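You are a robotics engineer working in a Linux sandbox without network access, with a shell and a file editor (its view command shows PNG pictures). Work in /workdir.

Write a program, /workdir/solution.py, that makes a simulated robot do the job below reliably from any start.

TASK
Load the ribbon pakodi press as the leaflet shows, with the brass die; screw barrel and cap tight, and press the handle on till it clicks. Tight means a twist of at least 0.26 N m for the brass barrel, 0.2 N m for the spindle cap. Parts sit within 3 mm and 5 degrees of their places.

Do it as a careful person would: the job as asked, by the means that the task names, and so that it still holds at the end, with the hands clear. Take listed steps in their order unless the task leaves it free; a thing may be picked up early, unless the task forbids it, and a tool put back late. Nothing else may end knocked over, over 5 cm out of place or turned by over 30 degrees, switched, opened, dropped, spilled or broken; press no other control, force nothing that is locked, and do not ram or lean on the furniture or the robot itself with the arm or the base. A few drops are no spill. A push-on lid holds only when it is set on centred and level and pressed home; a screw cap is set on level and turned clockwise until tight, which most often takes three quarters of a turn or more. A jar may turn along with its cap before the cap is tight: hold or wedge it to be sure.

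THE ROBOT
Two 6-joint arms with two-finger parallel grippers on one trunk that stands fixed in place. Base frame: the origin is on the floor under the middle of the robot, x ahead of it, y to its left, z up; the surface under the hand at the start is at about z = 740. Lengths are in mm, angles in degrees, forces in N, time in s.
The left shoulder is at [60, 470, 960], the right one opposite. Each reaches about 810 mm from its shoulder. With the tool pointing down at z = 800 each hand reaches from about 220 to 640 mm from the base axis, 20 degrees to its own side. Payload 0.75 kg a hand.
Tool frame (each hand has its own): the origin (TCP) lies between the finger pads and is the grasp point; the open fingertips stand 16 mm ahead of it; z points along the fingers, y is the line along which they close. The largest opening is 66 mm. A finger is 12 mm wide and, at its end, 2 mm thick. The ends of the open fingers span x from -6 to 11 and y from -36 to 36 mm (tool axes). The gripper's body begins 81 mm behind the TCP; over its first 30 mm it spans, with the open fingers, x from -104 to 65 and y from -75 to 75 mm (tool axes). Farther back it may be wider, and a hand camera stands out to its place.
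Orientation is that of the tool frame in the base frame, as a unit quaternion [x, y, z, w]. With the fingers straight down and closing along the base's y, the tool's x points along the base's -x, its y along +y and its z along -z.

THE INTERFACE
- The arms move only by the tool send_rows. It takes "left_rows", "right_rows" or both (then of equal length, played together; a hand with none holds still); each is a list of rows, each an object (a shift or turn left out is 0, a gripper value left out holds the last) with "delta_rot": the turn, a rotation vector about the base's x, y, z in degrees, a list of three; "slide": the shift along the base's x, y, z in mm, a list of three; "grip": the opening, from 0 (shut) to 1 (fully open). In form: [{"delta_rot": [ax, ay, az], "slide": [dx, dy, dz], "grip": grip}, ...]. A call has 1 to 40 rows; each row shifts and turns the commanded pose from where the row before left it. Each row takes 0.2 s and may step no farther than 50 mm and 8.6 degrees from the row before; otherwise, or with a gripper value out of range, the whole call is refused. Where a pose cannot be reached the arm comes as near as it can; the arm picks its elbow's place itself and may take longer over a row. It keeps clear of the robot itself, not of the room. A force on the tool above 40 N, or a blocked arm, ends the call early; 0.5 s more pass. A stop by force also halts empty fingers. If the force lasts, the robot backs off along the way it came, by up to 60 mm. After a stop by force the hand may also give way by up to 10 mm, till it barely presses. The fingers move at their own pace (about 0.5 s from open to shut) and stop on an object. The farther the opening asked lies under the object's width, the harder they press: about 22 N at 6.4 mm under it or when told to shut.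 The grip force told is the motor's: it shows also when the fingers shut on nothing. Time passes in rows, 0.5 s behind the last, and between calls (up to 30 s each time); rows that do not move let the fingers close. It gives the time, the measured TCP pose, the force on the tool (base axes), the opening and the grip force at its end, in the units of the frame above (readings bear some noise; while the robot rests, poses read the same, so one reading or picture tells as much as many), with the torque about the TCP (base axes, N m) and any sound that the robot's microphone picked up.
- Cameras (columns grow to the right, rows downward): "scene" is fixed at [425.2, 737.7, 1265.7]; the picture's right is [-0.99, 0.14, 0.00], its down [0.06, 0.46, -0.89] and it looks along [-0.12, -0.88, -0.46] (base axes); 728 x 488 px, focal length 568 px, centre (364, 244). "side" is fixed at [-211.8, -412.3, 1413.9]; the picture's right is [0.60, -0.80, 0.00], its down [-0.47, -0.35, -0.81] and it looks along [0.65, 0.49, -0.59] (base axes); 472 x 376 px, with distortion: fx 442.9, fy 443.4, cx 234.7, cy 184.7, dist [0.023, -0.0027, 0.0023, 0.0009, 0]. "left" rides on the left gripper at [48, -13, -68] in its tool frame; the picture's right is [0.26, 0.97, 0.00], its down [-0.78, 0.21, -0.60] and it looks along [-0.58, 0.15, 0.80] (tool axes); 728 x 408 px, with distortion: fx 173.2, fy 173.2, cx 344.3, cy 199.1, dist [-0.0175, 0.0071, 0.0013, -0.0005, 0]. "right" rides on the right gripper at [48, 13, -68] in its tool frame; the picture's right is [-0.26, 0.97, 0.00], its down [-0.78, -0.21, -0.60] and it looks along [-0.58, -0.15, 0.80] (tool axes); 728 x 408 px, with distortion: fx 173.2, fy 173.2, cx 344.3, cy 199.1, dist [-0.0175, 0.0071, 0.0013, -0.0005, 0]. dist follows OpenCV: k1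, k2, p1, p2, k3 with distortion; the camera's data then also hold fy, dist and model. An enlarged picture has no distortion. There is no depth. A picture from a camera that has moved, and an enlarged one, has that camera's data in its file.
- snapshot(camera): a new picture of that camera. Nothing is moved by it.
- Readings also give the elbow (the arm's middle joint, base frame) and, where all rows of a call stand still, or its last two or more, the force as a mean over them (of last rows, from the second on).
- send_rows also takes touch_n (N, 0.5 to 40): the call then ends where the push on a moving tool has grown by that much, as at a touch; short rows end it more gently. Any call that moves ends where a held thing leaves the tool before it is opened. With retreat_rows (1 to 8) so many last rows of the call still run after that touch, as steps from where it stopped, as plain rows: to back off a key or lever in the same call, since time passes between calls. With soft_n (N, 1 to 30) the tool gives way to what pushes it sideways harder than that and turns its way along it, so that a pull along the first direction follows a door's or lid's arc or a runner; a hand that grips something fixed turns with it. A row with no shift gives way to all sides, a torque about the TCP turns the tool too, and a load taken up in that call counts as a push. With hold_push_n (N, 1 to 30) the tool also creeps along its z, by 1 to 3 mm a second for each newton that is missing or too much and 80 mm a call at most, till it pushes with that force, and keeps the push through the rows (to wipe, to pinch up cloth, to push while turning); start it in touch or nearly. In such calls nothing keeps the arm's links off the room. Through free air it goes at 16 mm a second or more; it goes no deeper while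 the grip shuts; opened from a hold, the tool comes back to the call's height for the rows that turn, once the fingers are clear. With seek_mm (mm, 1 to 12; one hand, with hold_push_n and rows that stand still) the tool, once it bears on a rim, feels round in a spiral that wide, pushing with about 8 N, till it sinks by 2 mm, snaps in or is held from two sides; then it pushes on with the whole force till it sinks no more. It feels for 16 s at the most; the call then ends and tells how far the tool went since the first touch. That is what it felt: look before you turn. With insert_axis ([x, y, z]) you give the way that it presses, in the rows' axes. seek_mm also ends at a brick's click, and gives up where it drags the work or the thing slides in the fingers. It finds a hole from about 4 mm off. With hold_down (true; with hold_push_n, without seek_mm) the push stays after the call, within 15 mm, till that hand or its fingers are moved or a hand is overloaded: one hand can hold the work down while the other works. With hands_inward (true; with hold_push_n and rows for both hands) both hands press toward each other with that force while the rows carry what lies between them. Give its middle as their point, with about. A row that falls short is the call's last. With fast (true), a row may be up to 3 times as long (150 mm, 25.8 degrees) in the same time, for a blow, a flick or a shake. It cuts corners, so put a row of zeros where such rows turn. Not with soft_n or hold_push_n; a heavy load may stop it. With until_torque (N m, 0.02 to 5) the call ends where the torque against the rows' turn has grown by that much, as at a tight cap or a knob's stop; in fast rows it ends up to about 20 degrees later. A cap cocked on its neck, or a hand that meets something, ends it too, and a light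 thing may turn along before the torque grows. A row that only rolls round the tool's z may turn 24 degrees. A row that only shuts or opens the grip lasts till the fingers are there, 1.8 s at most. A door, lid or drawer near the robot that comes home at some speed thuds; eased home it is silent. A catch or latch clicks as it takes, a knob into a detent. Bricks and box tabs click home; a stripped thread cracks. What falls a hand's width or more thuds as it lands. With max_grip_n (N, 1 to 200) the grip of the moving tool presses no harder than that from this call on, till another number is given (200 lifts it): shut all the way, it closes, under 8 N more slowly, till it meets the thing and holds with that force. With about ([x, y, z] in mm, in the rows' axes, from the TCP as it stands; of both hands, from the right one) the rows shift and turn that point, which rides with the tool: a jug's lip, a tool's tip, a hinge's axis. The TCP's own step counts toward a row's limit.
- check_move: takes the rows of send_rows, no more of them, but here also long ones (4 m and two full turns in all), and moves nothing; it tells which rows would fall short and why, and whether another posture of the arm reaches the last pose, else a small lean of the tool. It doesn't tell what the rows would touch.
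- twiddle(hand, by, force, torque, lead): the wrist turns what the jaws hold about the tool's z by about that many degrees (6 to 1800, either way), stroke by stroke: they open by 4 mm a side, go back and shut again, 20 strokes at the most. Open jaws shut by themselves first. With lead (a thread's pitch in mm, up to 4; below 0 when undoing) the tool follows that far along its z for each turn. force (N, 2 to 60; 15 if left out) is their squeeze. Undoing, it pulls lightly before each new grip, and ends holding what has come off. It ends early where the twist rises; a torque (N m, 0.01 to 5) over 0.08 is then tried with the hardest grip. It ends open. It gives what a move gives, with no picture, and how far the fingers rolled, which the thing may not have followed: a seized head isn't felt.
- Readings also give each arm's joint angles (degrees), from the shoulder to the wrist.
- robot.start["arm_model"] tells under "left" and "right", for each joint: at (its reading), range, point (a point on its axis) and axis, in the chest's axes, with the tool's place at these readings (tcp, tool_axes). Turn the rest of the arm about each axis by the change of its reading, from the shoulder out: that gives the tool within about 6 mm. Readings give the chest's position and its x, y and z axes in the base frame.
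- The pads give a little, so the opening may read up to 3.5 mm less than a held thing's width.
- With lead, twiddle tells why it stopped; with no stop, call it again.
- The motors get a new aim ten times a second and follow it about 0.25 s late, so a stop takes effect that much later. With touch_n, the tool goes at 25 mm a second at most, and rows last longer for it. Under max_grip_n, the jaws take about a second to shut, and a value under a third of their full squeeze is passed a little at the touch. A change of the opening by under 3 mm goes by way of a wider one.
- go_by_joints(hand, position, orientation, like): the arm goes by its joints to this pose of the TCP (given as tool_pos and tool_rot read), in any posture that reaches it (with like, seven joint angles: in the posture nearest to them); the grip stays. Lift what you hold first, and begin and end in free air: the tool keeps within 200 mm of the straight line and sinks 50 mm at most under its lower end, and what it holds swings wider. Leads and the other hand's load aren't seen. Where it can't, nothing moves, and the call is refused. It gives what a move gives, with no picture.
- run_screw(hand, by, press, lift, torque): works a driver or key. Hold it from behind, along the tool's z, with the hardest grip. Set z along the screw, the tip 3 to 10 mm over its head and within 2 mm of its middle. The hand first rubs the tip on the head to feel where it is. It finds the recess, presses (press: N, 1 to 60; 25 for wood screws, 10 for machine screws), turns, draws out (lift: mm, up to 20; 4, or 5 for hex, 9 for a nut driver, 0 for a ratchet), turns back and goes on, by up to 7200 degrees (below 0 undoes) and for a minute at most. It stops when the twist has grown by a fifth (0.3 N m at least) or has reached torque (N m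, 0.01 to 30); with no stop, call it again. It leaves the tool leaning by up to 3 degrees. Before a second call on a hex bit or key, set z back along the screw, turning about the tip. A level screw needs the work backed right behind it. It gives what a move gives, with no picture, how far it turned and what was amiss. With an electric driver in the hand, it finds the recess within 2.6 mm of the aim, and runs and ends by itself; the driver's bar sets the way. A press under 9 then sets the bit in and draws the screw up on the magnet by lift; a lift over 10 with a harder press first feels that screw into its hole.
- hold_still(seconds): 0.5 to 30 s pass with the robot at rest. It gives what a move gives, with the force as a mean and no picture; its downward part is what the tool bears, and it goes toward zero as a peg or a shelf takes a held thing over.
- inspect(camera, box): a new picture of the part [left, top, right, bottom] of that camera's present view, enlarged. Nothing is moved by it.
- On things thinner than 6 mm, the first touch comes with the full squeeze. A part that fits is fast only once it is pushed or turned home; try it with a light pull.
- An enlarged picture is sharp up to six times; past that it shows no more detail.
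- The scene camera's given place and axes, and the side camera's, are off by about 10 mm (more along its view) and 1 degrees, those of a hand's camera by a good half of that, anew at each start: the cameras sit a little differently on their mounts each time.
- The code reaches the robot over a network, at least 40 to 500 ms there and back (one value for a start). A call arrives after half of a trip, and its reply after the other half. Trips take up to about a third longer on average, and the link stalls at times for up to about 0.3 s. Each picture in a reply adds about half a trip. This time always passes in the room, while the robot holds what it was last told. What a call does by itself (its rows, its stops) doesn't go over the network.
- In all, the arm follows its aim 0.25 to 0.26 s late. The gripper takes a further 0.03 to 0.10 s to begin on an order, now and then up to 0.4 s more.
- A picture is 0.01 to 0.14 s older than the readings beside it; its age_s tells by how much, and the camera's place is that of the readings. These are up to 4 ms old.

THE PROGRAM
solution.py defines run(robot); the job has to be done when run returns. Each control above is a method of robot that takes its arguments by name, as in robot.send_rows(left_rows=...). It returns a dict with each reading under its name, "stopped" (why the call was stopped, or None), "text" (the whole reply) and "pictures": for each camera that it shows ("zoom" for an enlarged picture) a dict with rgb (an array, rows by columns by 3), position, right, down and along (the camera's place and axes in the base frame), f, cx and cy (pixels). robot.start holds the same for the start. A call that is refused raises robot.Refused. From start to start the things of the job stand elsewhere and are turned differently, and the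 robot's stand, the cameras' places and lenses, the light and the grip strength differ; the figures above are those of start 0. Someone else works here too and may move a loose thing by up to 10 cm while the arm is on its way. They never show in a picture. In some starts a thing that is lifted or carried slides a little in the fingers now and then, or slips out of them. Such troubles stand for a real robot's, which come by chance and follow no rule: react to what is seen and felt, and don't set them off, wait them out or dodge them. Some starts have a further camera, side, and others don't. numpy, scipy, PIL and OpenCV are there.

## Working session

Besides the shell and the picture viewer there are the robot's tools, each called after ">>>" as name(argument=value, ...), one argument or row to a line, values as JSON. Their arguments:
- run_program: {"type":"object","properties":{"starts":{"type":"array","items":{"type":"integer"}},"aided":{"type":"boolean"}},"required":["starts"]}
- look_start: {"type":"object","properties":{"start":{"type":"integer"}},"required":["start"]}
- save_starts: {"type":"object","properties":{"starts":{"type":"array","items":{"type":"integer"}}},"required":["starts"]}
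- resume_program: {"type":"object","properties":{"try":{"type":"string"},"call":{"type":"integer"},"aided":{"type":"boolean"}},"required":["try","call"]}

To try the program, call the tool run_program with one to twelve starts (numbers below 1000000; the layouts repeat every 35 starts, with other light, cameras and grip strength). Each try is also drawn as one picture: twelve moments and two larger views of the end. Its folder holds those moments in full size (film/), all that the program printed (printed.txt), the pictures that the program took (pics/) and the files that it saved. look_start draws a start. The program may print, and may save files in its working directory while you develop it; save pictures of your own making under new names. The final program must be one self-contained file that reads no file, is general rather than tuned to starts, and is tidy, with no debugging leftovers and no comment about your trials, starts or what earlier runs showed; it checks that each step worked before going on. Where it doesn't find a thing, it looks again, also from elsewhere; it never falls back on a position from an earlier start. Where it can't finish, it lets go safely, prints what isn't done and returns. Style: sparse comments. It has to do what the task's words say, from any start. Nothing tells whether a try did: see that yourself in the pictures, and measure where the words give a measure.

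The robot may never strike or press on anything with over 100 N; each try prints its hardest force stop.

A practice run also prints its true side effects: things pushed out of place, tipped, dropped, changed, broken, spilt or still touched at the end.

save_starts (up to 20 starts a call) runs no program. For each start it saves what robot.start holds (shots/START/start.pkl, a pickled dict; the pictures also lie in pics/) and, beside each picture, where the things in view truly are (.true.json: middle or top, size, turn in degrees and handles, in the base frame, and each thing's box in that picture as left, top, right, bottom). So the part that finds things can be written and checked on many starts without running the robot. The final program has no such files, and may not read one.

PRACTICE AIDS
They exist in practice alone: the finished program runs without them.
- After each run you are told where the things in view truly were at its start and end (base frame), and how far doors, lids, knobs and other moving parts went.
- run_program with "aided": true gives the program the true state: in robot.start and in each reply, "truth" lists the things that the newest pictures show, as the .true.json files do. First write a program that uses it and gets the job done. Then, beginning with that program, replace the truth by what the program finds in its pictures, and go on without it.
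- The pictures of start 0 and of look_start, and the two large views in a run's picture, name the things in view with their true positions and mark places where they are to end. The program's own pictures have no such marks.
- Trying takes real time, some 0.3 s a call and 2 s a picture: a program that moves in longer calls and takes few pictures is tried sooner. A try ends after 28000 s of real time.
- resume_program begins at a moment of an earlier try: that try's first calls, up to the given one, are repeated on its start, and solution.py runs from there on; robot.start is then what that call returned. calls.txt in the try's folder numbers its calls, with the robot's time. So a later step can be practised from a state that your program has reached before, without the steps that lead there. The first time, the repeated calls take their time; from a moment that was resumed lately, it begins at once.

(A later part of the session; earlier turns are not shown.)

```bash
cd /workdir; sed -n 520,1040p solution.py
```

```text
        self.command, self.goal = self.aim(self.joints), self.tool
        self.lens = robot.start["pictures"][hand]
        self.mount = inv(self.reading) @ camera_frame(self.lens)

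    def read(self, reply):
        self.reply = reply
        axes = Rotation.from_quat(reply[self.hand + "_tool_rot"]).as_matrix()
        self.reading = pose(reply[self.hand + "_tool_pos"], axes)
        self.joints = self.linkage.joints(self.reading)
        self.width = reply[self.hand + "_width"]
        self.heard += str(reply.get("heard") or "")

    @property
    def tool(self):
        return self.linkage.tool(self.joints + self.offsets)

    @property
    def camera(self):
        return self.tool @ self.mount

    def ease(self, frames):
        """Degrees to spare from joint limits, the stretched elbow and the straight wrist."""
        joints = self.linkage.joints(frames) - self.offsets
        return np.minimum(joints - (-120, -60, 16, -115, 14, -165), (120, 79, 158, 115, 115, 165) - joints).min(-1)

    def lifted(self, frame, z):
        """The frame at height z, drawn in toward the shoulder or unbent as far as the arm needs there."""
        frame = shifted(frame, (z - frame[2, 3]) * Z)
        for _ in range(8):
            wrist = frame[:3, 3] - self.linkage.hand * frame[:3, 2] - self.linkage.shoulder
            reach = np.sqrt(max((0.985 * (self.linkage.upper + self.linkage.fore)) ** 2 - wrist[2] ** 2, 0))
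            frame = shifted(frame, min(reach - norm(wrist[:2]), 0) * unit(wrist * (1, 1, 0)))
            joints = self.linkage.joints(frame)
            if joints[4] - self.offsets[4] < 121:
                break
            joints[4] = 118 + self.offsets[4]
            frame[:3, :3] = self.linkage.tool(joints)[:3, :3]
        return frame

    def send(self, rows, **options):
        for first in range(0, len(rows), 40):
            self.read(self.robot.send_rows(**{self.hand + "_rows": rows[first:first + 40]}, **options))
            if self.reply["stopped"] or "out of reach" in self.reply["text"]:
                self.command, self.goal, self.lead = self.reading, self.tool, np.zeros(6)
                return False
        return True

    def aim(self, joints):
        """The command that brings the joints there against their friction and the arm's weight."""
        levers = self.linkage.jacobian(joints)[2]
        sag = levers * (0, 0.13, 0.03, 0, 0, 0)
        friction = np.array([0.12, 0.07 + 0.075 * abs(levers[1]), 0.36, 0.13, 0.18, 0.16])
        return shifted(self.linkage.tool(joints + sag + self.lead * friction), self.drift)

    def follow(self, frames, free=True, rest=1, **options):
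        """Moves through the frames, leading each joint by its lag. In contact (not free), a frame
        that lies beyond what the hand meets sets how hard it presses."""
        rows, before = [], self.linkage.joints(self.goal) - self.offsets
        postures = np.unwrap([before, *(self.linkage.joints(np.array(frames)) - self.offsets)], axis=0, period=360)
        for joints in np.clip(postures[1:], *self.linkage.RANGE):
            self.lead = np.clip(self.lead + 30 * (joints - before), -1, 1)
            for aim in between(self.command, self.aim(joints), 48, 8.3):
                rows.append({"slide": (aim - self.command)[:3, 3].tolist(),
                             "delta_rot": rotvec(aim @ inv(self.command)).tolist()})
                self.command = aim
            before = joints
        self.goal = frames[-1]
        if not self.send(rows + [{}] * rest, **options):
            return False
        if free:
            self.drift = np.clip(self.drift + (self.goal - self.tool)[:3, 3], -8, (8, 8, 18))
            self.command[:3, :3] = rot(0.4 * rotvec(self.tool @ inv(self.goal))) @ self.command[:3, :3]
            self.goal = pose(self.tool[:3, 3], self.goal[:3, :3])
        return True

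    def move(self, frame, step=25, **options):
        return self.follow(between(self.goal, frame, step, step / 4), **options)

    def settle(self, frame, step=25, within=0.9):
        """Moves to the frame through free air, and corrects till the readings agree."""
        for _ in range(4):
            if norm((frame - self.tool)[:3, 3] * (1, 1, 0.5)) < within and norm(rotvec(frame @ inv(self.goal))) < 0.5:
                return
            if not self.move(frame, step):
                raise Trouble(f"the {self.hand} arm was stopped: {self.reply['stopped'] or 'out of reach'}")

    def travel(self, frame, z):
        """Goes up to height z, across, and down to the frame."""
        a, b = self.lifted(self.tool, max(z, self.tool[2, 3])), self.lifted(frame, max(z, frame[2, 3]))
        ends = np.unwrap(self.linkage.joints(np.array([[self.tool, frame], [a, b]])), axis=0, period=360)[1]
        count = int(max(norm((b - a)[:3, 3]) / 35, np.ptp(ends, axis=0).max() / 7)) + 2
        across = [self.lifted(self.linkage.tool(joints), height) for joints, height in
                  zip(np.linspace(*ends, count), np.linspace(a[2, 3], b[2, 3], count))]
        up, down = ([self.lifted(low, height) for height in np.arange(low[2, 3] + 15, high[2, 3], 25)]
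                    for low, high in ((self.tool, a), (frame, b)))
        if not self.follow(up + across + down[::-1]):
            raise Trouble(f"the {self.hand} arm was stopped: {self.reply['stopped'] or 'out of reach'}")
        self.settle(frame, within=3)
        self.command, self.drift = shifted(self.command, -self.drift), np.zeros(3)

    def relax(self):
        """Takes the push off whatever the hand touches."""
        if norm((self.goal - self.tool)[:3, 3]) > 0.3:
            self.lead, self.goal = np.zeros(6), self.tool
            self.follow([self.tool], free=False, rest=0)

    def open(self, width):
        self.send([{"grip": min(width / OPENING, 1)}, {}])

    def shut(self, force):
        self.send([{"grip": 0}, {}], max_grip_n=force)
        if force < 10:
            self.send([{}] * 4)

    def view(self, points=None):
        """A picture from the hand's camera, enlarged about the points; None if they lie outside it."""
        if points is None:
            return View(self.robot.snapshot(camera=self.hand)["pictures"][self.hand], self.camera)
        whole = View(self.lens, self.camera)
        pixels = whole.project(points)
        if whole.inside(pixels).mean() < 0.15:
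            return None
        pixels = np.clip(pixels, 0, whole.size)
        half = whole.size * np.clip((np.ptp(pixels, axis=0) / whole.size).max(), 1 / 6, 1) / 2
        middle = np.clip((pixels.min(0) + pixels.max(0)) / 2, half, whole.size - half)
        box = np.r_[middle - half, middle + half].round().astype(int).tolist()
        return View(self.robot.inspect(camera=self.hand, box=box)["pictures"]["zoom"], self.camera)

    def see(self, shape, guess, spread, tilt, screens=(), above=-np.inf):
        """Looks at the shape (its part above that height) near the guess; gives its frame and the match."""
        points = apply(guess, shape.points[shape.points[:, 2] > above])
        margins = (1.5 * spread + 3) * np.vstack([self.camera[:3, :2].T, -self.camera[:3, :2].T])
        view = self.view((points + margins[:, None]).reshape(-1, 3))
        if view is None:
            return guess, 0.0
        return fit(view, shape, guess, spread, tilt, [*screens, (Fingers(self.width), self.tool)])

    def search(self, shape, guesses, reach, screens):
        """Looks at the shape where it may have any of many frames; gives its frame and the match."""
        view = self.view(np.vstack([apply(guess, shape.points[::20]) for guess in guesses])) or self.view()
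        hiding = [*screens, (Fingers(self.width), self.tool)]
        starts = best([place for guess in guesses for place in rough_places(view, shape, guess, reach, hiding)[:1]], 12)
        tries = [refine(view, shape, start, start, 4, 8, hiding, (8, 5, 3, 2, 1.6)) for start in starts]
        return self.see(shape, best_fit(tries)[0], 2, 4, screens) if tries else (guesses[0], 0.0)

    def find_mount(self):
        """Finds where the camera truly sits from how the fingers look."""
        sights = []
        for width in (0.6 * OPENING, 0.8 * OPENING, OPENING):
            self.open(width)
            view = self.view(apply(self.tool, np.array([[0, -70, 12], [0, 70, 12]])))
            sights.append((view, Fingers(self.width)))
        found = [fit(*sight, self.tool, 5, 0.4)[0] for sight in sights]
        tries = [[refine(*sight, frame, self.tool, 5, 0.4, (), (3, 2, 1.6)) for sight in sights] for frame in found]
        frame, score = best_fit(max(tries, key=lambda fits: sum(score for _, score in fits)))
        self.mount = inv(frame) @ self.camera
        return score


# ---------------------------------------------------------------- finding things

CELL = 5.0
CELLS = np.stack(np.meshgrid(np.arange(130, 800, CELL), np.arange(-650, 650, CELL), TABLE, indexing="ij"), -1)[:, :, 0]
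LOOKOUTS = (((260, 250, 1160), -15, 12), ((370, 230, 1140), -10, 24), ((270, 240, 1130), -15, 0),
            ((380, 430, 1100), 0, 10), ((450, 140, 1080), -15, 5), ((290, 130, 1090), -15, 10))
DIE_REST = 26.0


def disc(radius):
    return cv2.getStructuringElement(cv2.MORPH_ELLIPSE, (2 * int(radius / CELL) + 1,) * 2)


def read_table(arm):
    """The cells where the hand's camera sees bare table, those that things cover, and spots among these."""
    view, axes = arm.view(), arm.tool[:3, :3]
    rays = (CELLS - view.eye) @ axes
    seen = view.inside(view.project(CELLS)) & (rays[..., 0] > -0.45 * rays[..., 2])
    r, g, b = np.moveaxis(view.colours(CELLS), -1, 0)
    green, yellow = g - r, g - b
    table = seen & (green > np.percentile(green[seen], 65))
    bare = seen & (green > 0.3 * np.median(green[table])) & (yellow < np.median(yellow[table]) + 0.25)
    taken = cv2.morphologyEx(np.uint8(bare), cv2.MORPH_CLOSE, disc(60)) * (seen & ~bare)
    density, spots = cv2.GaussianBlur(np.float32(taken), (0, 0), 10 / CELL), []
    while density.max() > 0.3:
        spots.append(CELLS.reshape(-1, 3)[density.argmax()])
        density[norm(CELLS - spots[-1]) < 42] = 0
    return bare, taken > 0, spots


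def along_ray(eye, point, z):
    return eye + (point - eye) * (z - eye[2]) / (point[2] - eye[2])


def resting(part, tilt, yaws):
    """Frames of the part, tilted and turned, that touch the table about its origin."""
    points = part.shape.points @ rot(tilt * Y).T
    middle = (points[:, 0].min() + points[:, 0].max()) / 2 if tilt else 0
    frame = pose((-middle, 0, TABLE - points[:, 2].min()), rot(tilt * Y))
    return np.array([pose(rotation=rot(yaw * Z)) @ frame for yaw in yaws])


def rests(part, fallen):
    """For each way in which the part may rest, its frames at the yaws that look different."""
    yaws = {STAND: range(0, 120, 10), HANDLE: range(0, 180, 9)}.get(part, [0])
    ways = [resting(part, tilt, range(0, 360, 10) if tilt % 180 else yaws)
            for tilt in (part.tumble.tilts if fallen and part.tumble else [0]) if tilt >= 0]
    return [shifted(ways[0], DIE_REST * Z)] + ways * fallen if part is DIE else ways


def find_slots(view, frame):
    """The disc's frame turned so that its three slots run along y, and whether it has them.
    Unlike its colour, they tell the brass die in any glare."""
    slots = np.array([(x, y, 4) for x in (-8, 0, 8) for y in np.linspace(-11, 11, 9)])
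    strips, yaws = slots + np.add.outer((-4, 0, 4), (-1, 0, 1))[..., None, None] * X, np.arange(0, 180, 3)
    light = view.colours(np.array([apply(frame, strips @ rot(-yaw * Z)) for yaw in yaws])).mean(-1)
    dark = np.percentile(np.minimum(light[:, 0], light[:, 2]) - light[:, 1], 20, axis=-1).max(1)
    yaw = np.angle(np.maximum(dark - dark.max() / 2, 0) @ np.exp(2j * np.radians(yaws)), deg=True) / 2
    return frame @ pose(rotation=rot(yaw * Z)), dark.max() > 0.08


def weakest_side(view, pixels, normals):
    """How well the edges match that face the worst way; a pair of mere lines scores nothing."""
    offsets, weights = view.crossings(pixels, normals, 3)
    facing = np.cos(np.arctan2(*normals.T)[:, None] - np.arange(6) * np.pi / 6) ** 4
    return ((weights * (abs(offsets) < 1.3)).max(1) @ facing / (facing.sum(0) + 1)).min()


def identify(view, part, shape, way, spot, screens, doubt):
    """The best matches, as (score, frame), of the part resting that way at the spot.
    Heights are known to about doubt mm."""
    starts, found = [], []
    for rest in way:
        middle = apply(rest, shape.middle)
        guess = shifted(rest, along_ray(view.eye, spot, middle[2]) - middle)
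        starts += [(votes, shifted(rest, along_ray(view.eye, apply(frame, shape.middle), middle[2]) - middle))
                   for votes, frame in rough_places(view, shape, guess, 40, screens) if votes > 0.25]
    tilt = doubt / 4 if part is STAND else 12 if doubt > 5 else 4 if tilt_of(way[0]) else 0.5
    for start in best(starts, 2):
        frame, score = refine(view, shape, start, start, (15, 15, doubt), (tilt, tilt, 10), screens, (5, 3, 2, 1.3))
        _, pixels, normals = outline(view, shape, frame, screens)
        score *= len(pixels) / len(shape.edges(apply(inv(frame), view.eye))[0])
        frame, right = find_slots(view, frame) if part is DIE else (frame, True)
        if score > 0.2 and right:
            found.append((min(score, 2 * weakest_side(view, pixels, normals)), frame))
    return found


def scan(arm, spots, sought, doubt, screens=()):
    """Looks closely at the spots for each (part, shape, way); gives (score, part, frame) for each match."""
    cube = 80 * np.vstack([np.eye(3), -np.eye(3)])
    large = any(part is STAND for part, _, _ in sought)
    sightings, screens = [], [*screens, (Fingers(arm.width), arm.tool)]
    while spots and sought:
        middles = np.array([along_ray(arm.camera[:3, 3], spot, TABLE + 40) for spot in spots])
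        view = arm.view(middles[0] + cube * (1.7 if large else 1))
        shown = np.arange(len(spots)) == 0
        if view:
            shown |= view.inside(view.project(middles[:, None] + cube * (1.2 if large else 0.7))).all(1)
            sightings += [(score, part, frame) for part, shape, way in sought for spot in np.array(spots)[shown]
                          for score, frame in identify(view, part, shape, way, spot, screens, doubt)]
        spots = [spot for spot, done in zip(spots, shown) if not done]
    return sightings


def assign(sightings, least):
    """Each part's best sighting, with no two parts in one place."""
    found, middles = {}, []
    for score, part, frame in sorted(sightings, key=lambda sighting: -sighting[0]):
        middle = apply(frame, part.shape.middle)
        if score > least and part not in found and all(norm(middle - other) > 35 for other in middles):
            found[part] = frame
            middles.append(middle)
    return found


# ---------------------------------------------------------------- planning

AZIMUTHS = np.arange(-180, 180, 5.0)
LEANS = (0, 10, 20, 25, 30, 35, 40, 45, 50, 55)
YAWS = np.arange(-180, 180, 30.0)
PLATFORM = (172, 835)  # front edge and top of the robot's own stand
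WIDE, NARROW = 22, 9   # how much wider than a part the fingers open
HOPELESS = 50          # a hold that costs more is not tried


@dataclass
class Hold:
    """A way to hold a part, and how awkward it is; a cost under 1 is comfortable."""
    arm: Arm
    tool: np.ndarray
    width: float
    cost: float

    @property
    def lean(self):
        return 180 - tilt_of(self.tool)


def pinching(point, axes, pad):
    """The tool frame whose fingers meet at the point, pad mm ahead of the TCP."""
    return pose(point - axes @ (3.5, 0, pad), axes)


def lowest_tip(frames, width):
    corners = np.array([(x, y, 16, 1) for x in (-1.5, 9) for y in (-width / 2 - 2, width / 2 + 2)])
    return (frames[..., 2, :] @ corners.T).min(-1)


def grasp(part, foot, azimuth, lean):
    """The tool frame that holds the upright part with its underside at foot."""
    frame = pinching(foot + part.waist * Z, leaning(azimuth, lean), part.pad)
    return shifted(frame, max(foot[2] + 0.3 - lowest_tip(frame, 0).min(), 0) * (foot[2] < TABLE + 18) * Z)


def way_out(tool):
    """The direction nearest to straight up in which the fingers leave what lies between them."""
    return unit(Z - tool[2, 1] * tool[:3, 1])


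def hand_balls(arm, frames, width):
    """Centres and radii of balls that hold the gripper above its fingertips; the first six are the fingers."""
    half = min(width, OPENING) / 2
    pairs = np.array([(2.5, half + 5, -5, 10), (1, half + 9, -26, 17), (0, half + 14, -58, 27), (0, 56, -96, 26)])
    balls = np.vstack([(pairs[:, None] * [(1, 1, 1, 1), (1, -1, 1, 1)]).reshape(-1, 4), (52, -13 * arm.side, -77, 15),
                       (0, 0, -100, 34), (-70, 0, -116, 42), (-10, 0, -140, 40), (0, 0, -195, 42)])
    return balls[:, :3] @ np.swapaxes(frames[..., :3, :3], -1, -2) + frames[..., None, :3, 3], balls[:, 3]


def clearance(arm, frames, width, obstacles):
    """How far the gripper stays from the table, the robot's stand and the obstacles."""
    centres, radii = hand_balls(arm, frames, width)
    x, y, z = np.moveaxis(centres, -1, 0)
    gaps = np.minimum(z - TABLE + 8, norm(np.maximum(centres[..., ::2] - PLATFORM, 0)) - 15)
    for x0, y0, radius, top in obstacles:
        gaps = np.minimum(gaps, np.hypot(np.maximum(np.hypot(x - x0, y - y0) - radius, 0), np.maximum(z - top, 0)))
    return (gaps - radii).min(-1)


def strain(arm, tools, width, rise, obstacles):
    """For each tool frame, how awkward it is to go there and to rise from there."""
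    ease = arm.ease(np.array([tools, shifted(tools, rise * Z)])).min(0)
    near = obstacles[norm(obstacles[:, :2] - tools[0, :2, 3]) < 130 + obstacles[:, 3] - TABLE]
    room = np.zeros(len(tools))
    room[ease > -9] = clearance(arm, tools[ease > -9], width, near)
    return np.exp(-np.minimum(ease, 3 * ease) / 7) + np.exp((4 - room) / 9)


def burden(arm, part, tools):
    """For each tool frame, how near the part's weight there comes to stalling the shoulder."""
    lever = tools[:, :2, 3] - 150 * tools[:, :2, 2] - arm.linkage.shoulder[:2]
    return np.exp(np.minimum(norm(lever) - part.reach, 90) / 5)


def strain_by_azimuth(arm, part, foot, lean, rise, obstacles, carried=True):
    tools, spindle = grasp(part, foot, AZIMUTHS, lean), 9 * (part is CAP and lean < 29)
    return strain(arm, tools, part.width + WIDE, rise, obstacles) + spindle + carried * burden(arm, part, tools)


def askew(part, frame):
    """For each azimuth, the cost of the fingers' coming near the handle's bar."""
    return (wrap(AZIMUTHS - heading(frame[:3, 1]), 180) / 22) ** 4 * (part is HANDLE)


def free_arc(arm, cost):
    """The azimuths on either side of the hand's own between which it turns with ease."""
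    azimuth = azimuth_of(arm.tool)
    turns = wrap(AZIMUTHS - azimuth)
    awkward = turns[cost > max(0.3, 2 * cost[abs(turns) < 20].min())]
    return (azimuth + min(awkward[awkward < 0].max(initial=-50) + 5, -15),
            azimuth + max(awkward[awkward > 0].min(initial=50) - 5, 15))


class Grips:
    """One arm's grips across a round section of a part, from all sides, as tool frames in the part's frame."""

    def __init__(self, arm, part, width, centre, axis=Z, rolls=range(0, 360, 15)):
        axes = np.concatenate([leaning(np.array(rolls), lean) for lean in range(0, 360, 15)])
        tools = pinching(np.array(centre), rot(swing(Z, axis)) @ axes, 11.5 if width < 20 else part.pad)
        centres, radii = hand_balls(arm, tools, width)
        room = (norm(centres[:, 6:, None] - part.shape.points[::8]).min(-1) - radii[6:]).min(-1)
        self.arm, self.part, self.width, self.tools = arm, part, width, tools[room > 10]

    def costs(self, frames, obstacles):
        """How awkward each grip is at each of the part's frames, which differ only in yaw."""
        tools = frames[:, None] @ self.tools
        usable = (tools[0, :, 2, 2] < -0.48) & (lowest_tip(tools[0], self.width + NARROW) > TABLE - 2)
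        costs = np.full(tools.shape[:2], np.inf)
        if usable.any():
            tools = tools[:, usable].reshape(-1, 4, 4)
            slant = 0.4 * tools[:, 2, 1] ** 2 + 0.1 * (tools[:, 2, 0] + 0.4) ** 2
            grazing = 0.2 * np.exp((TABLE - lowest_tip(tools, self.width + NARROW)) / 2)
            cost = strain(self.arm, tools, self.width + NARROW, 50, obstacles) + burden(self.arm, self.part, tools)
            costs[:, usable] = (cost + slant + grazing).reshape(len(frames), -1)
        return costs


def all_grips(arm, part):
    rolls = (75, 90, 105, 255, 270, 285) if part is HANDLE else range(0, 360, 15)
    return [Grips(arm, part, part.width, part.waist * Z, Z, rolls),
            *(Grips(arm, part, part.tumble.width, centre, part.tumble.axis) for centre in part.tumble.centres)]


# ---------------------------------------------------------------- the bench

CRUISE = TABLE + 340  # height at which an empty hand clears everything


class Bench:
    """The arms and what is known of the things on the table."""

    def __init__(self, robot):
        self.arms = [Arm(robot, hand) for hand in HANDS]
        self.places = {}     # frames of the stand and of the parts that are not fitted yet
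        self.fitted = []
        self.fallen = set()  # parts that need not be upright
        self.bearing = 0.0   # about where the die's slots and the handle's bar are to point
        self.bare, self.covered = np.zeros((2, *CELLS.shape[:2]), bool)

    def on_press(self, height):
        return shifted(self.places[STAND], height * Z)

    def press_shape(self):
        """The stand with the parts on it that show from the side."""
        pieces = [(frame[:3, 3] + part.seat * Z, frame[:3, 2], profile) for part in self.fitted if part.twist
                  for frame, profile in part.shape.pieces]
        return Lathed(*STAND.shape.given, *pieces)

    def press(self):
        return self.press_shape(), self.places[STAND]

    def bulk(self, *without):
        """Upright cylinders (x, y, radius, top) that hold the parts."""
        frames, cylinders = {**self.places, **{part: self.on_press(part.seat) for part in self.fitted}}, []
        for part, frame in frames.items():
            if part in without:
                continue
            if tilt_of(frame) < LEVEL:
                cylinders += [(*apply(frame, np.array([x, y, 0]))[:2], radius, frame[2, 3] + top)
                              for x, y, radius, top in part.bulk]
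            else:
                cylinders += [(x, y, 12, z) for x, y, z in apply(frame, part.shape.points[::20])]
        return cylinders

    def obstacles(self, *without):
        """Upright cylinders for the parts, for low clutter and for what stands where the bare table ends."""
        far = grey_closing((CELLS[..., 0] * self.bare).max(0), int(200 / CELL))
        wall = [(x + back, y, 30, TABLE + top) for x, y in zip(far[::8], CELLS[0, ::8, 1]) if x > 450
                for back, top in ((35, 90), (100, 270))]
        cells = CELLS[::4, ::4][self.covered[::4, ::4]]
        for part in self.places.keys() & without:
            cells = cells[norm((cells - apply(self.places[part], part.shape.middle))[:, :2]) > 68]
        return np.reshape(self.bulk(*without) + wall + [(x, y, 12, z + 31) for x, y, z in cells], (-1, 4))

    def around_press(self, part):
        return self.obstacles(part, STAND, *self.fitted)

    def ceiling(self, *without):
        """A height that clears all the parts."""
        return max(top for *_, top in self.bulk(*without)) + 50

    def other(self, arm):
        return self.arms[arm is self.arms[0]]

    def park(self, *arms):
        for arm in arms or self.arms:
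            frame = pose(arm.linkage.shoulder + (330, -40 * arm.side, 110), leaning(0, 0))
            if norm((frame - arm.tool)[:3, 3]) > 10:
                arm.travel(frame, CRUISE)

    def sought(self, parts, anyhow=False):
        return [(part, self.press_shape() if part is STAND else part.shape, way)
                for part in parts for way in rests(part, anyhow or part in self.fallen)]

    def survey(self, parts, doubt=2.0):
        """Looks over the table from two lookouts, and from more till the parts are found; gives those found."""
        sightings, bare, covered = [], False, False
        for count, (position, azimuth, lean) in enumerate(LOOKOUTS, 1):
            for arm in self.arms:
                arm.travel(pose(np.multiply(position, (1, arm.side, 1)), leaning(azimuth * arm.side, lean)), CRUISE)
            for arm in self.arms:
                free, taken, spots = read_table(arm)
                bare, covered = bare | free, covered | taken
                sure = assign(sightings, 0.5)
                sought = self.sought([part for part in parts if part not in sure], count > 2)
                sightings += scan(arm, [spot for spot in spots if spot[1] * arm.side > -250], sought,
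                                  doubt if count < 3 else max(doubt, 8), [] if STAND in parts else [self.press()])
            found = assign(sightings, 0.45 if count < 3 else 0.4 if count < len(LOOKOUTS) else 0.32)
            if len(found) == len(parts) and count > 1:
                break
        self.park()
        for part, frame in found.items():
            frame = righted(frame, part.waist, 20 if part is STAND else LEVEL)
            self.places[part] = shifted(frame, max(TABLE - part.lowest(frame), 0) * Z)
        self.bare, self.covered = bare, covered & ~bare
        return found

    def find_press(self, doubt=2.0):
        if not self.survey([STAND], doubt):
            raise Trouble("the stand was not found")

    def find_parts(self):
        parts = ORDER[len(self.fitted):]
        for part in set(parts) - set(self.survey(parts)):
            self.places.pop(part, None)

    def sights_of_stand(self, arm):
        """Looks at the stand from four far-apart postures; gives each with the stand in the tool frame."""
        sights = []
        axes = np.concatenate([leaning(AZIMUTHS[abs(AZIMUTHS) < 110], lean) for lean in (15, 30, 45, 55)])
        above = self.on_press(180)[:3, 3]
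        for back in range(0, 250, 40):
            frames = pose(above + back * unit(arm.linkage.shoulder - above) - 25 * axes[:, :, 2], axes)
            frames = frames[arm.ease(frames) > 6]
            if len(frames) > 25:
                break
        postures, chosen = arm.linkage.joints(frames), [arm.ease(frames).argmax()] if len(frames) else []
        while 0 < len(chosen) < 4:
            chosen.append(norm(postures[:, None] - postures[chosen]).min(1).argmax())
        for frame in frames[chosen]:
            arm.travel(frame, frame[2, 3])
            stand, score = arm.see(STAND.shape, self.places[STAND], 15 if sights else 28, (3, 3, 6))
```

```bash
cd /workdir; sed -n 1040,1569p solution.py
```

```text
            stand, score = arm.see(STAND.shape, self.places[STAND], 15 if sights else 28, (3, 3, 6))
            if score < 0.62:
                spots = [spot for spot in read_table(arm)[2] if norm((spot - above)[:2]) < 300]
                others = [(other, match) for match, _, other in scan(arm, spots, self.sought([STAND]), 12)]
                stand, score = best_fit([(stand, score), *others])
                stand, score = arm.see(STAND.shape, stand, 8, (3, 3, 6))
            if score > 0.4:
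                sights.append((arm, arm.joints, inv(arm.tool) @ stand))
                self.places[STAND] = righted(stand, 90)
        self.park(arm)
        return sights

    def calibrate(self):
        """Finds the joints' offsets from how the stand looks from several postures."""
        sights = [sight for arm in self.arms for sight in self.sights_of_stand(arm)]
        guess = self.places[STAND]

        def misfit(values):
            stand = guess @ pose(values[12:15], rot(values[15] * Z))
            errors = [values[:12] / np.tile([1.5, 0.4, 0.4, 4, 2, 3], 2), [(stand[2, 3] - TABLE) / 2]]
            for arm, joints, seen in sights:
                offsets = values[:12].reshape(2, 6)[self.arms.index(arm)]
                error = inv(stand) @ arm.linkage.tool(joints + offsets) @ seen
                errors += [apply(error, 90 * Z) - 90 * Z, rotvec(error) / 0.3]
            return np.concatenate(errors)

        while len(sights) > 2:
            values = least_squares(misfit, least_squares(misfit, np.zeros(16)).x, loss="soft_l1", f_scale=2).x
            errors = abs(misfit(values)[13:]).reshape(-1, 6).max(1)
            if errors.max() < 6:
                break
            del sights[errors.argmax()]
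        else:
            raise Trouble("the views of the stand disagree")
        for arm, offsets in zip(self.arms, values[:12].reshape(2, 6)):
            arm.offsets = offsets
            arm.goal = arm.tool
        self.places[STAND] = guess @ pose(values[12:15], rot(values[15] * Z))

    def fitting_costs(self, arm, part, lean):
        """For each azimuth, how awkward it is to fit the part from there."""
        depth = max(part.dip, 0) + (6 if part.twist else 0)
        foot = self.on_press(part.mouth - depth)[:3, 3]
        costs = strain_by_azimuth(arm, part, foot, lean, depth + 20, self.around_press(part))
        return np.mean([np.roll(costs, step) for step in range(-4, 5)], 0) if part.twist else costs

    def turns_to_fit(self, arm, part, lean, frame, azimuth):
        """Turns on the way to the press, and their costs, for the part taken at that frame from that azimuth.
        Those are favoured that lay the die's slots and the handle's bar as the leaflet draws them."""
        drawn = self.bearing + wrap(heading(self.places[STAND][:3, 1]) - self.bearing, 60)
        turns = AZIMUTHS + drawn - heading(frame[:3, 1])
        costs = np.interp(np.add.outer(azimuth, turns), AZIMUTHS, self.fitting_costs(arm, part, lean), period=360)
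        return turns, costs + np.where(AZIMUTHS % 180, 0.3, -0.2) * (part in (DIE, HANDLE))

    def choose_bearing(self):
        """Chooses the leg to which the die's slots and the handle's bar are laid square."""
        costs = {}
        for turn in (0, 60, 120):
            self.bearing = heading(self.places[STAND][:3, 1]) + turn
            costs[self.bearing] = sum(self.direct_way(part).cost for part in (DIE, HANDLE) if part in self.places)
        self.bearing = min(costs, key=costs.get)

    def direct_way(self, part):
        """The best hold that takes the part from where it rests to the press."""
        place, holds = righted(self.places[part], part.waist), []
        raised = place[2, 3] > TABLE + 80
        obstacles = self.around_press(part) if raised else self.obstacles(part)
        for arm in self.arms:
            for lean in LEANS:
                costs = strain_by_azimuth(arm, part, place[:3, 3], lean, 50, obstacles) + askew(part, place)
                costs += self.turns_to_fit(arm, part, lean, place, AZIMUTHS)[1].min(1) + 0.006 * abs(lean - 40)
                cost = costs.min() if tilt_of(self.places[part]) < (20 if raised else LEVEL) else np.inf
                holds.append(Hold(arm, grasp(part, place[:3, 3], AZIMUTHS[costs.argmin()], lean), part.width, cost))
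        return min(holds, key=lambda hold: hold.cost)

    def free_spots(self, part):
        """Spots of bare table within easy reach, each with its distance from the nearest thing."""
        own = norm((CELLS - apply(self.places[part], part.shape.middle))[..., :2]) < 68
        room = CELL * distance_transform_edt(np.pad(self.bare | (own & self.covered), 1))[1:-1, 1:-1]
        for x, y, radius, _ in self.bulk(part):
            room = np.minimum(room, norm(CELLS[..., :2] - (x, y)) - radius)
        reach = np.min([abs(norm((CELLS - arm.linkage.shoulder)[..., :2]) - 420) for arm in self.arms], 0)
        merit = np.where((room > 45) & (reach < 170), np.minimum(room, 100) - 0.08 * abs(CELLS[..., 1]), 0)
        spots = []
        while merit.max() > 0 and len(spots) < 14:
            cell = np.unravel_index(merit.argmax(), merit.shape)
            spots.append((CELLS[cell], room[cell]))
            merit[norm(CELLS - CELLS[cell]) < 80] = 0
        return spots

    def way_round(self, part):
        """The best way to the press by setting the part down elsewhere, or another way up, once or more.
        Gives the first hold, with the cost of the whole way, and the frame at which the part is let go."""
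        obstacles, tumble = self.obstacles(part), part.tumble
        grips = [grips for arm in self.arms for grips in all_grips(arm, part)]
        fits = [(arm, lean, self.fitting_costs(arm, part, lean).min())
                for arm in self.arms for lean in (25, 35, 45, 55)]
        frames, costs, onward = [], [], []
        for spot, room in self.free_spots(part):
            fitting = np.min([strain_by_azimuth(arm, part, spot, lean, 50, obstacles) + cost
                              for arm, lean, cost in fits], 0)
            for tilt in tumble.tilts:
                tip = min(tumble.tip, 22) if tilt else tumble.tip
                tipped = [shifted(resting(part, tilt + off, YAWS), spot - TABLE * Z) for off in (0, -tip, tip)]
                extent = norm((apply(tipped[0][0], part.shape.points) - spot)[:, :2]).max()
                cramped = np.exp((extent + 8 - room) / 8)
                frames += zip(*tipped)
                costs += zip(*(np.hstack([g.costs(f, obstacles) for g in grips]) + cramped + extra
                               for f, extra in zip(tipped, (0.2, 0.3, 0.3))))
                ready = tilt == 0 or (part is DOUGH and tilt == -180)
                onward += [(fitting + askew(part, frame)).min() if ready else np.inf for frame in tipped[0]]
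        if not frames:
            raise Trouble("no free spot is seen on the table")
        costs, onward = np.array(costs, np.float32), np.array(onward)
        for _ in range(4):
            setting = (costs + onward[:, None, None]).reshape(3 * len(costs), -1)
            onward = np.minimum(onward, (costs[:, 0] + setting.min(0)).min(1))
        totals = np.hstack([g.costs(self.places[part][None], obstacles) for g in grips])[0] + setting.min(0)
        choice = totals.argmin()
        g, tool = [(g, tool) for g in grips for tool in g.tools][choice]
        return (Hold(g.arm, self.places[part] @ tool, g.width, totals[choice]),
                np.reshape(frames, (-1, 4, 4))[setting[:, choice].argmin()])


# ---------------------------------------------------------------- the job

ATTEMPTS = 6
STROKES = 70


class Job(Bench):
    def __init__(self, robot):
        super().__init__(robot)
        self.part = None      # the part being fitted
        self.hold = None      # how it is, or was last, held
        self.held = None      # its frame in the tool frame while it is in the hand
        self.yaw = 0.0        # how it was turned when last seen in the hand
        self.entered = False  # whether it has gone into or onto the press

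    def prepare(self):
        for arm in self.arms:
            arm.move(shifted(arm.tool, 40 * unit((arm.linkage.shoulder - arm.tool[:3, 3]) * (1, 1, 0))))
        self.park()
        for arm in self.arms:
            arm.find_mount()
        for _ in range(3):
            try:
                self.find_press(doubt=12)
                self.calibrate()
                self.find_parts()
                return self.choose_bearing()
            except Trouble as trouble:
                print(f"Getting ready: {trouble}.")
        raise Trouble("the press could not be located")

    # Taking and setting down

    def locate(self, spread):
        """Looks again at the part where it rests."""
        part, arm, place = self.part, self.hold.arm, self.places[self.part]
        frame, score = arm.see(part.shape, place, spread, 3 if part in self.fallen else (0.7, 0.7, 4), [self.press()])
        score -= 0.2 * (abs((frame - place)[2, 3]) > 5 + spread)
        if score < 0.45 and part in self.fallen:
            tilts = [tilt * rot(yaw * Z) @ X for tilt in (10, 20, 32) for yaw in range(0, 360, 45)]
            propped = [shifted(turned(place, tilt, apply(place, part.shape.middle)), rise * Z)
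                       for tilt in tilts for rise in range(-12, 25, 6)]
            other, match = arm.search(part.shape, propped, 2 * spread, [self.press()])
            frame, score = best_fit([(frame, score), (other, match - 0.1)])
        if score < 0.3:
            raise Trouble(f"the {part.name} is not where it was")
        self.places[part] = righted(frame, part.waist, LEVEL)

    def feel(self):
        """Looks at the part in the hand; gives its frame."""
        part, arm = self.part, self.hold.arm
        squash = inv(self.held) @ np.diag([1, arm.width / part.width if part is DOUGH else 1, 1, 1]) @ self.held
        guess, screens = arm.tool @ self.held @ squash, [self.press()]
        frame, score = arm.see(part.shape, guess, 2, 4, screens)
        if score < 0.42:
            pinch = apply(arm.tool, part.pad * Z)
            slipped = [turned(shifted(guess, slide * Z), angle * arm.tool[:3, 1], pinch)
                       for slide in np.arange(9, -0.6 * part.height, -3) for angle in range(-72, 73, 8)]
            frame, score = best_fit([(frame, score), arm.search(part.shape, slipped, 5, screens)])
        if score < 0.3:
            raise Trouble(f"the {part.name} is not seen in the hand")
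        self.held, self.yaw = inv(arm.tool) @ frame @ inv(squash), azimuth_of(frame)
        return arm.tool @ self.held

    def gripping(self):
        arm, squash = self.hold.arm, 5 if self.part is DOUGH else 1.5
        return abs(arm.width + squash - self.hold.width) < 5 and arm.reply[arm.hand + "_gripper_force"] > 0.8

    def grab(self, hold):
        part, arm, self.hold = self.part, hold.arm, hold
        grip = inv(righted(self.places[part], part.waist)) @ hold.tool

        def over(rise):
            tool = righted(self.places[part], part.waist) @ grip
            floor = part.lowest(self.places[part])
            if floor < TABLE + 18:
                rise += max(floor - 2 - lowest_tip(tool, hold.width), 0)
            return shifted(tool, rise * way_out(tool))

        self.park(self.other(arm))
        arm.open(hold.width + WIDE)
        arm.travel(over(50), self.ceiling() + 10)
        self.locate(7)
        arm.settle(over(24), within=1.5)
        self.locate(2)
        if part in self.fallen or abs(hold.tool[2, 1]) > 0.1:
            arm.open(hold.width + NARROW)
        arm.settle(over(0), 8)
        self.locate(1.5)
        if norm((over(0) - arm.tool)[:3, 3]) > 1.2:
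            arm.settle(over(0), 8)
        arm.shut(5 if part is DOUGH else 200)
        if not self.gripping():
            raise Trouble(f"the fingers missed the {part.name}")
        self.held = shifted(inv(arm.tool) @ self.places[part], (inv(over(0)) @ arm.tool)[1, 3] * Y)

    def pick(self, hold):
        self.grab(hold)
        hold.arm.settle(shifted(hold.arm.goal, 50 * Z), 10, 8)
        self.feel()

    def release(self, rise):
        arm, self.held = self.hold.arm, None
        arm.relax()
        arm.open(max(self.hold.width, arm.width) + NARROW)
        clear = shifted(arm.tool, rise * way_out(arm.tool))
        arm.move(arm.lifted(clear, clear[2, 3]), 15)

    def set_down(self, tool, axis):
        """Sets the held part on the table with its axis that way, and with the hand about at that frame."""
        part, arm, obstacles = self.part, self.hold.arm, self.obstacles(self.part)

        def over(frame, rise):
            return shifted(frame, (TABLE + rise - part.lowest(frame @ self.held)) * Z)

        def corrected():
            frame = tool @ self.held
            turn, shares = swing(frame[:3, 2], axis), np.linspace(0, 1, 9)
            tools = np.array([over(turned(tool, share * turn, apply(frame, part.shape.middle)), 0) for share in shares])
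            return tools[np.argmin(strain(arm, tools, arm.width + NARROW, 50, obstacles) - shares * norm(turn) / 10)]

        arm.travel(over(corrected(), 50), self.ceiling(part) + 60)
        with suppress(Trouble):
            for rise in (50, 40):
                self.feel()
                arm.settle(over(corrected(), rise), 15, 4)
        tool = corrected()
        for rise in (38, 28, 18, 9, 2, -4):
            if not arm.move(over(tool, rise), 4, free=False) or (arm.tool - arm.goal)[2, 3] > 7:
                break
        self.places[part] = arm.tool @ self.held
        self.fallen.add(part)
        self.release(50)

    def put_away(self):
        """Sets the held part down on the handiest free spot, as nearly upright as it can."""
        part, arm = self.part, self.hold.arm
        axes, options = rot(np.outer(YAWS, Z)) @ self.hold.tool[:3, :3], []
        for spot, room in self.free_spots(part):
            tools = pose(np.tile(spot + part.waist * Z, (len(YAWS), 1)), axes)
            cost = strain(arm, tools, OPENING, 50, self.obstacles(part)) + burden(arm, part, tools)
            options += zip(cost + np.exp((55 - room) / 10) + abs(spot[1]) / 3000, tools)
        if not options:
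            raise Trouble("no free spot is seen on the table")
        self.set_down(min(options, key=lambda option: option[0])[1], Z)

    def fetch(self):
        """Picks the part up so that it can be fitted, if need be after moving it or standing it up."""
        part = self.part
        for moves in range(7):
            hold = self.direct_way(part) if part in self.places and not moves else None
            if not hold or hold.cost > 0.9 and part not in self.fallen:
                self.find_parts()
                if part not in self.places:
                    raise Trouble(f"the {part.name} was not found")
                hold = self.direct_way(part)
            first, place = self.way_round(part) if hold.cost > 0.9 else (hold, None)
            if min(hold.cost, first.cost) > HOPELESS:
                break
            if hold.cost <= first.cost + 0.3 * moves:
                return self.pick(hold)
            tool = place @ inv(self.places[part]) @ first.tool
            self.pick(first)
            self.set_down(tool, place[:3, 2])
        raise Trouble(f"the {part.name} cannot be brought into a fit hold")

    # Fitting

    def align(self, gap, spread, within):
        """Brings the held part upright and over the press's axis, gap mm above where it enters."""
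        part, arm = self.part, self.hold.arm
        for enough in within * np.linspace(1, 2, 8):
            held = self.feel()
            if tilt_of(self.hold.tool @ self.held) > 15:
                raise Trouble(f"the {part.name} has turned in the fingers")
            stand, score = arm.see(self.press_shape(), self.places[STAND], spread, 0.5, [(part.shape, held)],
                                   above=part.mouth - (110 if part is HANDLE else 30))
            if score < 0.25 or abs(stand[2, 3] - TABLE) > 8:
                raise Trouble("the press is not where it was")
            self.places[STAND] = righted(stand, part.mouth)
            way = (self.on_press(part.mouth + gap) - held)[:3, 3]
            goal = shifted(turned(arm.tool, swing(held[:3, 2], Z) * (tilt_of(held) > 0.7), held[:3, 3]), way)
            if norm(way * (1, 1, 0.3)) < enough and tilt_of(held) < 1 + within:
                break
            arm.settle(goal, 10, within)
            spread = 2
        return goal

    def lower(self, goal):
        """Lowers the aligned part from 4 mm over the mouth, feeling round for the way in if it lands on the rim."""
        part, arm = self.part, self.hold.arm
        low = shifted(goal, -(7 + min(part.dip, 6)) * Z)
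        arm.move(low, 3, free=False)
        if (goal - arm.tool)[2, 3] < 6.5:
            spiral = [shifted(low, min(0.3 * step, 2) * rot(45 * step * Z) @ X) for step in range(1, 15)]
            arm.follow(spiral + [low], free=False)
            low[:2, 3] = arm.tool[:2, 3]
        push = 3 if part in (DOUGH, PISTON) else 9
        low[:2, 3] -= 0.3 * push * goal[:2, 2]  # a leaning wrist gives way forward under the push
        low[2, 3] = goal[2, 3] - 4 - part.dip - push
        if part.dip < 12 or (goal - arm.tool)[2, 3] > 6.5:
            arm.move(low, 3, free=False)

    def insert(self):
        """Takes the held part to the press and lowers it as far as it goes while held."""
        part, arm, lean = self.part, self.hold.arm, self.hold.lean
        turns, costs = self.turns_to_fit(arm, part, lean, arm.tool @ self.held, azimuth_of(arm.tool))
        axes = leaning(azimuth_of(arm.tool) + turns[costs.argmin()], lean)
        hang = axes @ self.held[:3, 3]
        arm.travel(pose(self.on_press(part.mouth + 22)[:3, 3] - hang, axes), self.ceiling(part) - hang[2])
        self.align(16, 6, 4)
        arm.heard = ""
        if part.dip < 0:
            self.align(-part.dip, 2, 0.8)
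            return
        for _ in range(4):
            self.lower(self.align(4, 2, 0.8))
            held = arm.tool @ self.held if part is PISTON else self.feel()
            depth = (self.on_press(part.mouth) - held)[2, 3]
            if depth > 0.65 * part.dip and tilt_of(held) < 3.5:
                if part is DOUGH:  # the bore is too wide to centre it
                    self.align(-part.dip, 2, 0.7)
                return
            arm.relax()
            arm.move(shifted(arm.tool, (depth + 9) * Z), 3, free=False)
        raise Trouble(f"the {part.name} does not go in")

    def see_on_press(self, height, spread=3, tilt=3):
        """Looks for the part on the press, at about that height; gives its frame and the match."""
        part = self.part
        screens = [(self.press_shape() if part in (DOUGH, PISTON) else STAND.shape, self.places[STAND])]
        guess = pose(self.on_press(height)[:3, 3], rot(self.yaw * Z))
        return self.hold.arm.see(part.shape, guess, spread, tilt, screens, part.height - 10 if part is DOUGH else -1)

    def overlook(self):
        """Takes an empty hand to where it sees into the press."""
        part, last = self.part, self.hold.arm
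        above = self.on_press(max(part.mouth + 60, part.seat + part.height + 45))[:3, 3]
        holds = []
        for arm in self.arms:
            for lean in (15, 30, 40, 50):
                tools = pose(np.tile(above, (len(AZIMUTHS), 1)), leaning(AZIMUTHS, lean))
                cost = np.exp(-arm.ease(tools) / 9) + abs(wrap(AZIMUTHS - azimuth_of(arm.tool))) / 300
                cost += abs(lean - 30) / 15 + (arm is not last)
                holds.append(Hold(arm, tools[cost.argmin()], part.width, cost.min()))
        self.hold = min(holds, key=lambda hold: hold.cost)
        arm = self.hold.arm
        self.park(self.other(arm))
        arm.travel(arm.lifted(self.hold.tool, above[2]), above[2] - 15)

    def check_seat(self):
        part = self.part
        self.overlook()
        frame, score = self.see_on_press(part.seat)
        if score < 0.25 or norm((frame - self.on_press(part.seat))[:3, 3]) > 5 or tilt_of(frame) > 5:
            raise Trouble(f"the {part.name} is not seen in its seat")

    def drop_in(self):
        if self.held is not None:
            self.release(30)
        self.check_seat()

    def follow_press(self, foot):
        """Looks at the part on its thread and at the stand under it; gives its height above its seat."""
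        part, arm = self.part, self.hold.arm
        self.places[STAND][:2, 3] = foot[:2]
        frame, score = self.see_on_press(foot[2] - self.places[STAND][2, 3], 3, 1)
        if score < 0.25 or tilt_of(frame) > 4:
            raise Trouble(f"the {part.name} is not seen on its thread")
        self.places[part], self.places[STAND][:2, 3] = frame, frame[:2, 3]
        stand, score = arm.see(self.press_shape(), self.places[STAND], 2, (0.5, 0.5, 6), [(part.shape, frame)])
        if score > 0.25:
            self.places[STAND] = righted(stand, part.mouth)
        return (frame - self.on_press(part.seat))[2, 3]

    def stroke(self, foot, sweep, step, push, limit):
        """Turns the held part clockwise, pushing it so far, till the twist passes the limit; gives the twists."""
        arm = self.hold.arm
        start, twists = arm.tool, []
        ends = np.linspace(0, sweep, int(np.ceil(sweep / step)) + 1)
        for a, b in zip(ends, ends[1:]):
            angles = np.linspace(a, b, int((b - a) / 6) + 2)
            frames = [shifted(turned(start, -angle * Z, foot), push) for angle in angles]
            went = arm.follow(frames[1:] if a else frames, free=False, rest=0)
            twists.append(arm.reply[arm.hand + "_moment"][2])
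            if twists[-1] > limit or not went:
                break
        return twists

    def screw(self):
        """Turns the part stroke by stroke till, at its seat, it has twice withstood the twist asked."""
        part, arm, lean = self.part, self.hold.arm, self.hold.lean
        rise, home = 24 if part is CAP else 0, (arm.tool @ self.held)[:3, 3]
        least, most = free_arc(arm, strain_by_azimuth(arm, part, home, lean, rise, self.around_press(part), False))
        idle, tight = [0.1] * 3, 0
        for _ in range(STROKES):
            foot, self.held = (arm.tool @ self.held)[:3, 3], None
            arm.relax()
            arm.open(OPENING)
            first = (least + most) / 2 + 10 if tight else most
            azimuth = first + wrap(azimuth_of(arm.tool) - first)
            arm.follow([grasp(part, foot + rise * Z, a, lean) for a in np.r_[azimuth, np.linspace(azimuth, first, 13)]])
            proud = self.follow_press(foot)
            if tight >= 2:
                break
            foot = righted(self.places[part], part.waist)[:3, 3]
            arm.settle(grasp(part, foot, first, lean), 12, 1.5)
            arm.shut(200)
            self.held = inv(arm.tool) @ pose(foot)
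            push = np.r_[np.clip(0.3 * (home - foot)[:2], -3, 3), -4]
            needed = np.median(idle) + part.twist
            if tight:
                twists = self.stroke(foot, 20, 4, push, needed + 0.2)
            else:
                twists = self.stroke(foot, most - least, 10 if proud < 1.5 else 45, push, needed + 0.1)
            if max(twists) > needed and proud < 2:
                tight += 1 if max(twists) > needed + 0.1 else 0.5
            elif not tight:
                idle += twists
        self.release(50)
        if tight < 2 or proud > 2:
            raise Trouble(f"the {part.name} does not get tight")

    def press_on(self):
        arm = self.hold.arm
        for _ in range(4):
            if "snap" in arm.heard or "click" in arm.heard:
                break
            arm.move(shifted(arm.goal, -5 * Z), 3, free=False)
        else:
            raise Trouble("the handle did not click")
        self.drop_in()

    # Getting over troubles

    def find_on_press(self):
        """Whether the part is seen on the press, in its place or not."""
        part = self.part
        self.overlook()
        frame, score = best_fit([self.see_on_press(height, 7, 10) for height in (part.seat, part.mouth - 3)])
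        if score < 0.33:
            return False
        self.places[part], way = frame, (frame - self.on_press(part.mouth))[:3, 3]
        self.entered = tilt_of(frame) < 4 and norm(way[:2]) < 5 and -way[2] > 0.65 * abs(part.dip)
        return True

    def empty_hand(self):
        """Lets go of the part where that is safe, and gets the hand clear."""
        if self.held is not None and not self.entered and self.hold.arm.width > 5:
            self.hold.arm.relax()
            self.put_away()
        elif self.hold:
            self.release(50)

    def recover(self):
        """Frees the hand and finds out anew where the press and the parts are."""
        self.empty_hand()
        self.fallen.add(self.part)
        entered, self.entered = self.entered, False
        if entered and self.find_on_press():
            return
        self.park()
        self.find_press()
        self.find_parts()
        if self.part not in self.places and self.hold:
            self.find_on_press()

    def fit_part(self, part):
        self.part, self.entered = part, False
        finish = self.screw if part.twist else self.press_on if part is HANDLE else self.drop_in
        for attempt in range(ATTEMPTS):
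            try:
                if attempt:
                    self.recover()
                if not self.entered:
                    self.fetch()
                    self.insert()
                    self.entered = True
                elif part.twist or part is HANDLE:
                    self.grab(self.direct_way(part))
                finish()
            except Trouble as trouble:
                print(f"Fitting the {part.name}: {trouble}.")
            else:
                del self.places[part]
                self.fitted.append(part)
                self.hold = None
                return
        raise Trouble(f"the {part.name} could not be fitted")


def run(robot):
    job = Job(robot)

    def load():
        job.prepare()
        for part in ORDER:
            job.fit_part(part)

    for step in (load, job.empty_hand, job.park):
        try:
            step()
        except (Trouble, robot.Refused) as trouble:
            print(f"Gave up: {trouble}.")
    missing = [part.name for part in ORDER if part not in job.fitted]
    print(f"Not fitted: {', '.join(missing)}." if missing else "The press is loaded.")
```

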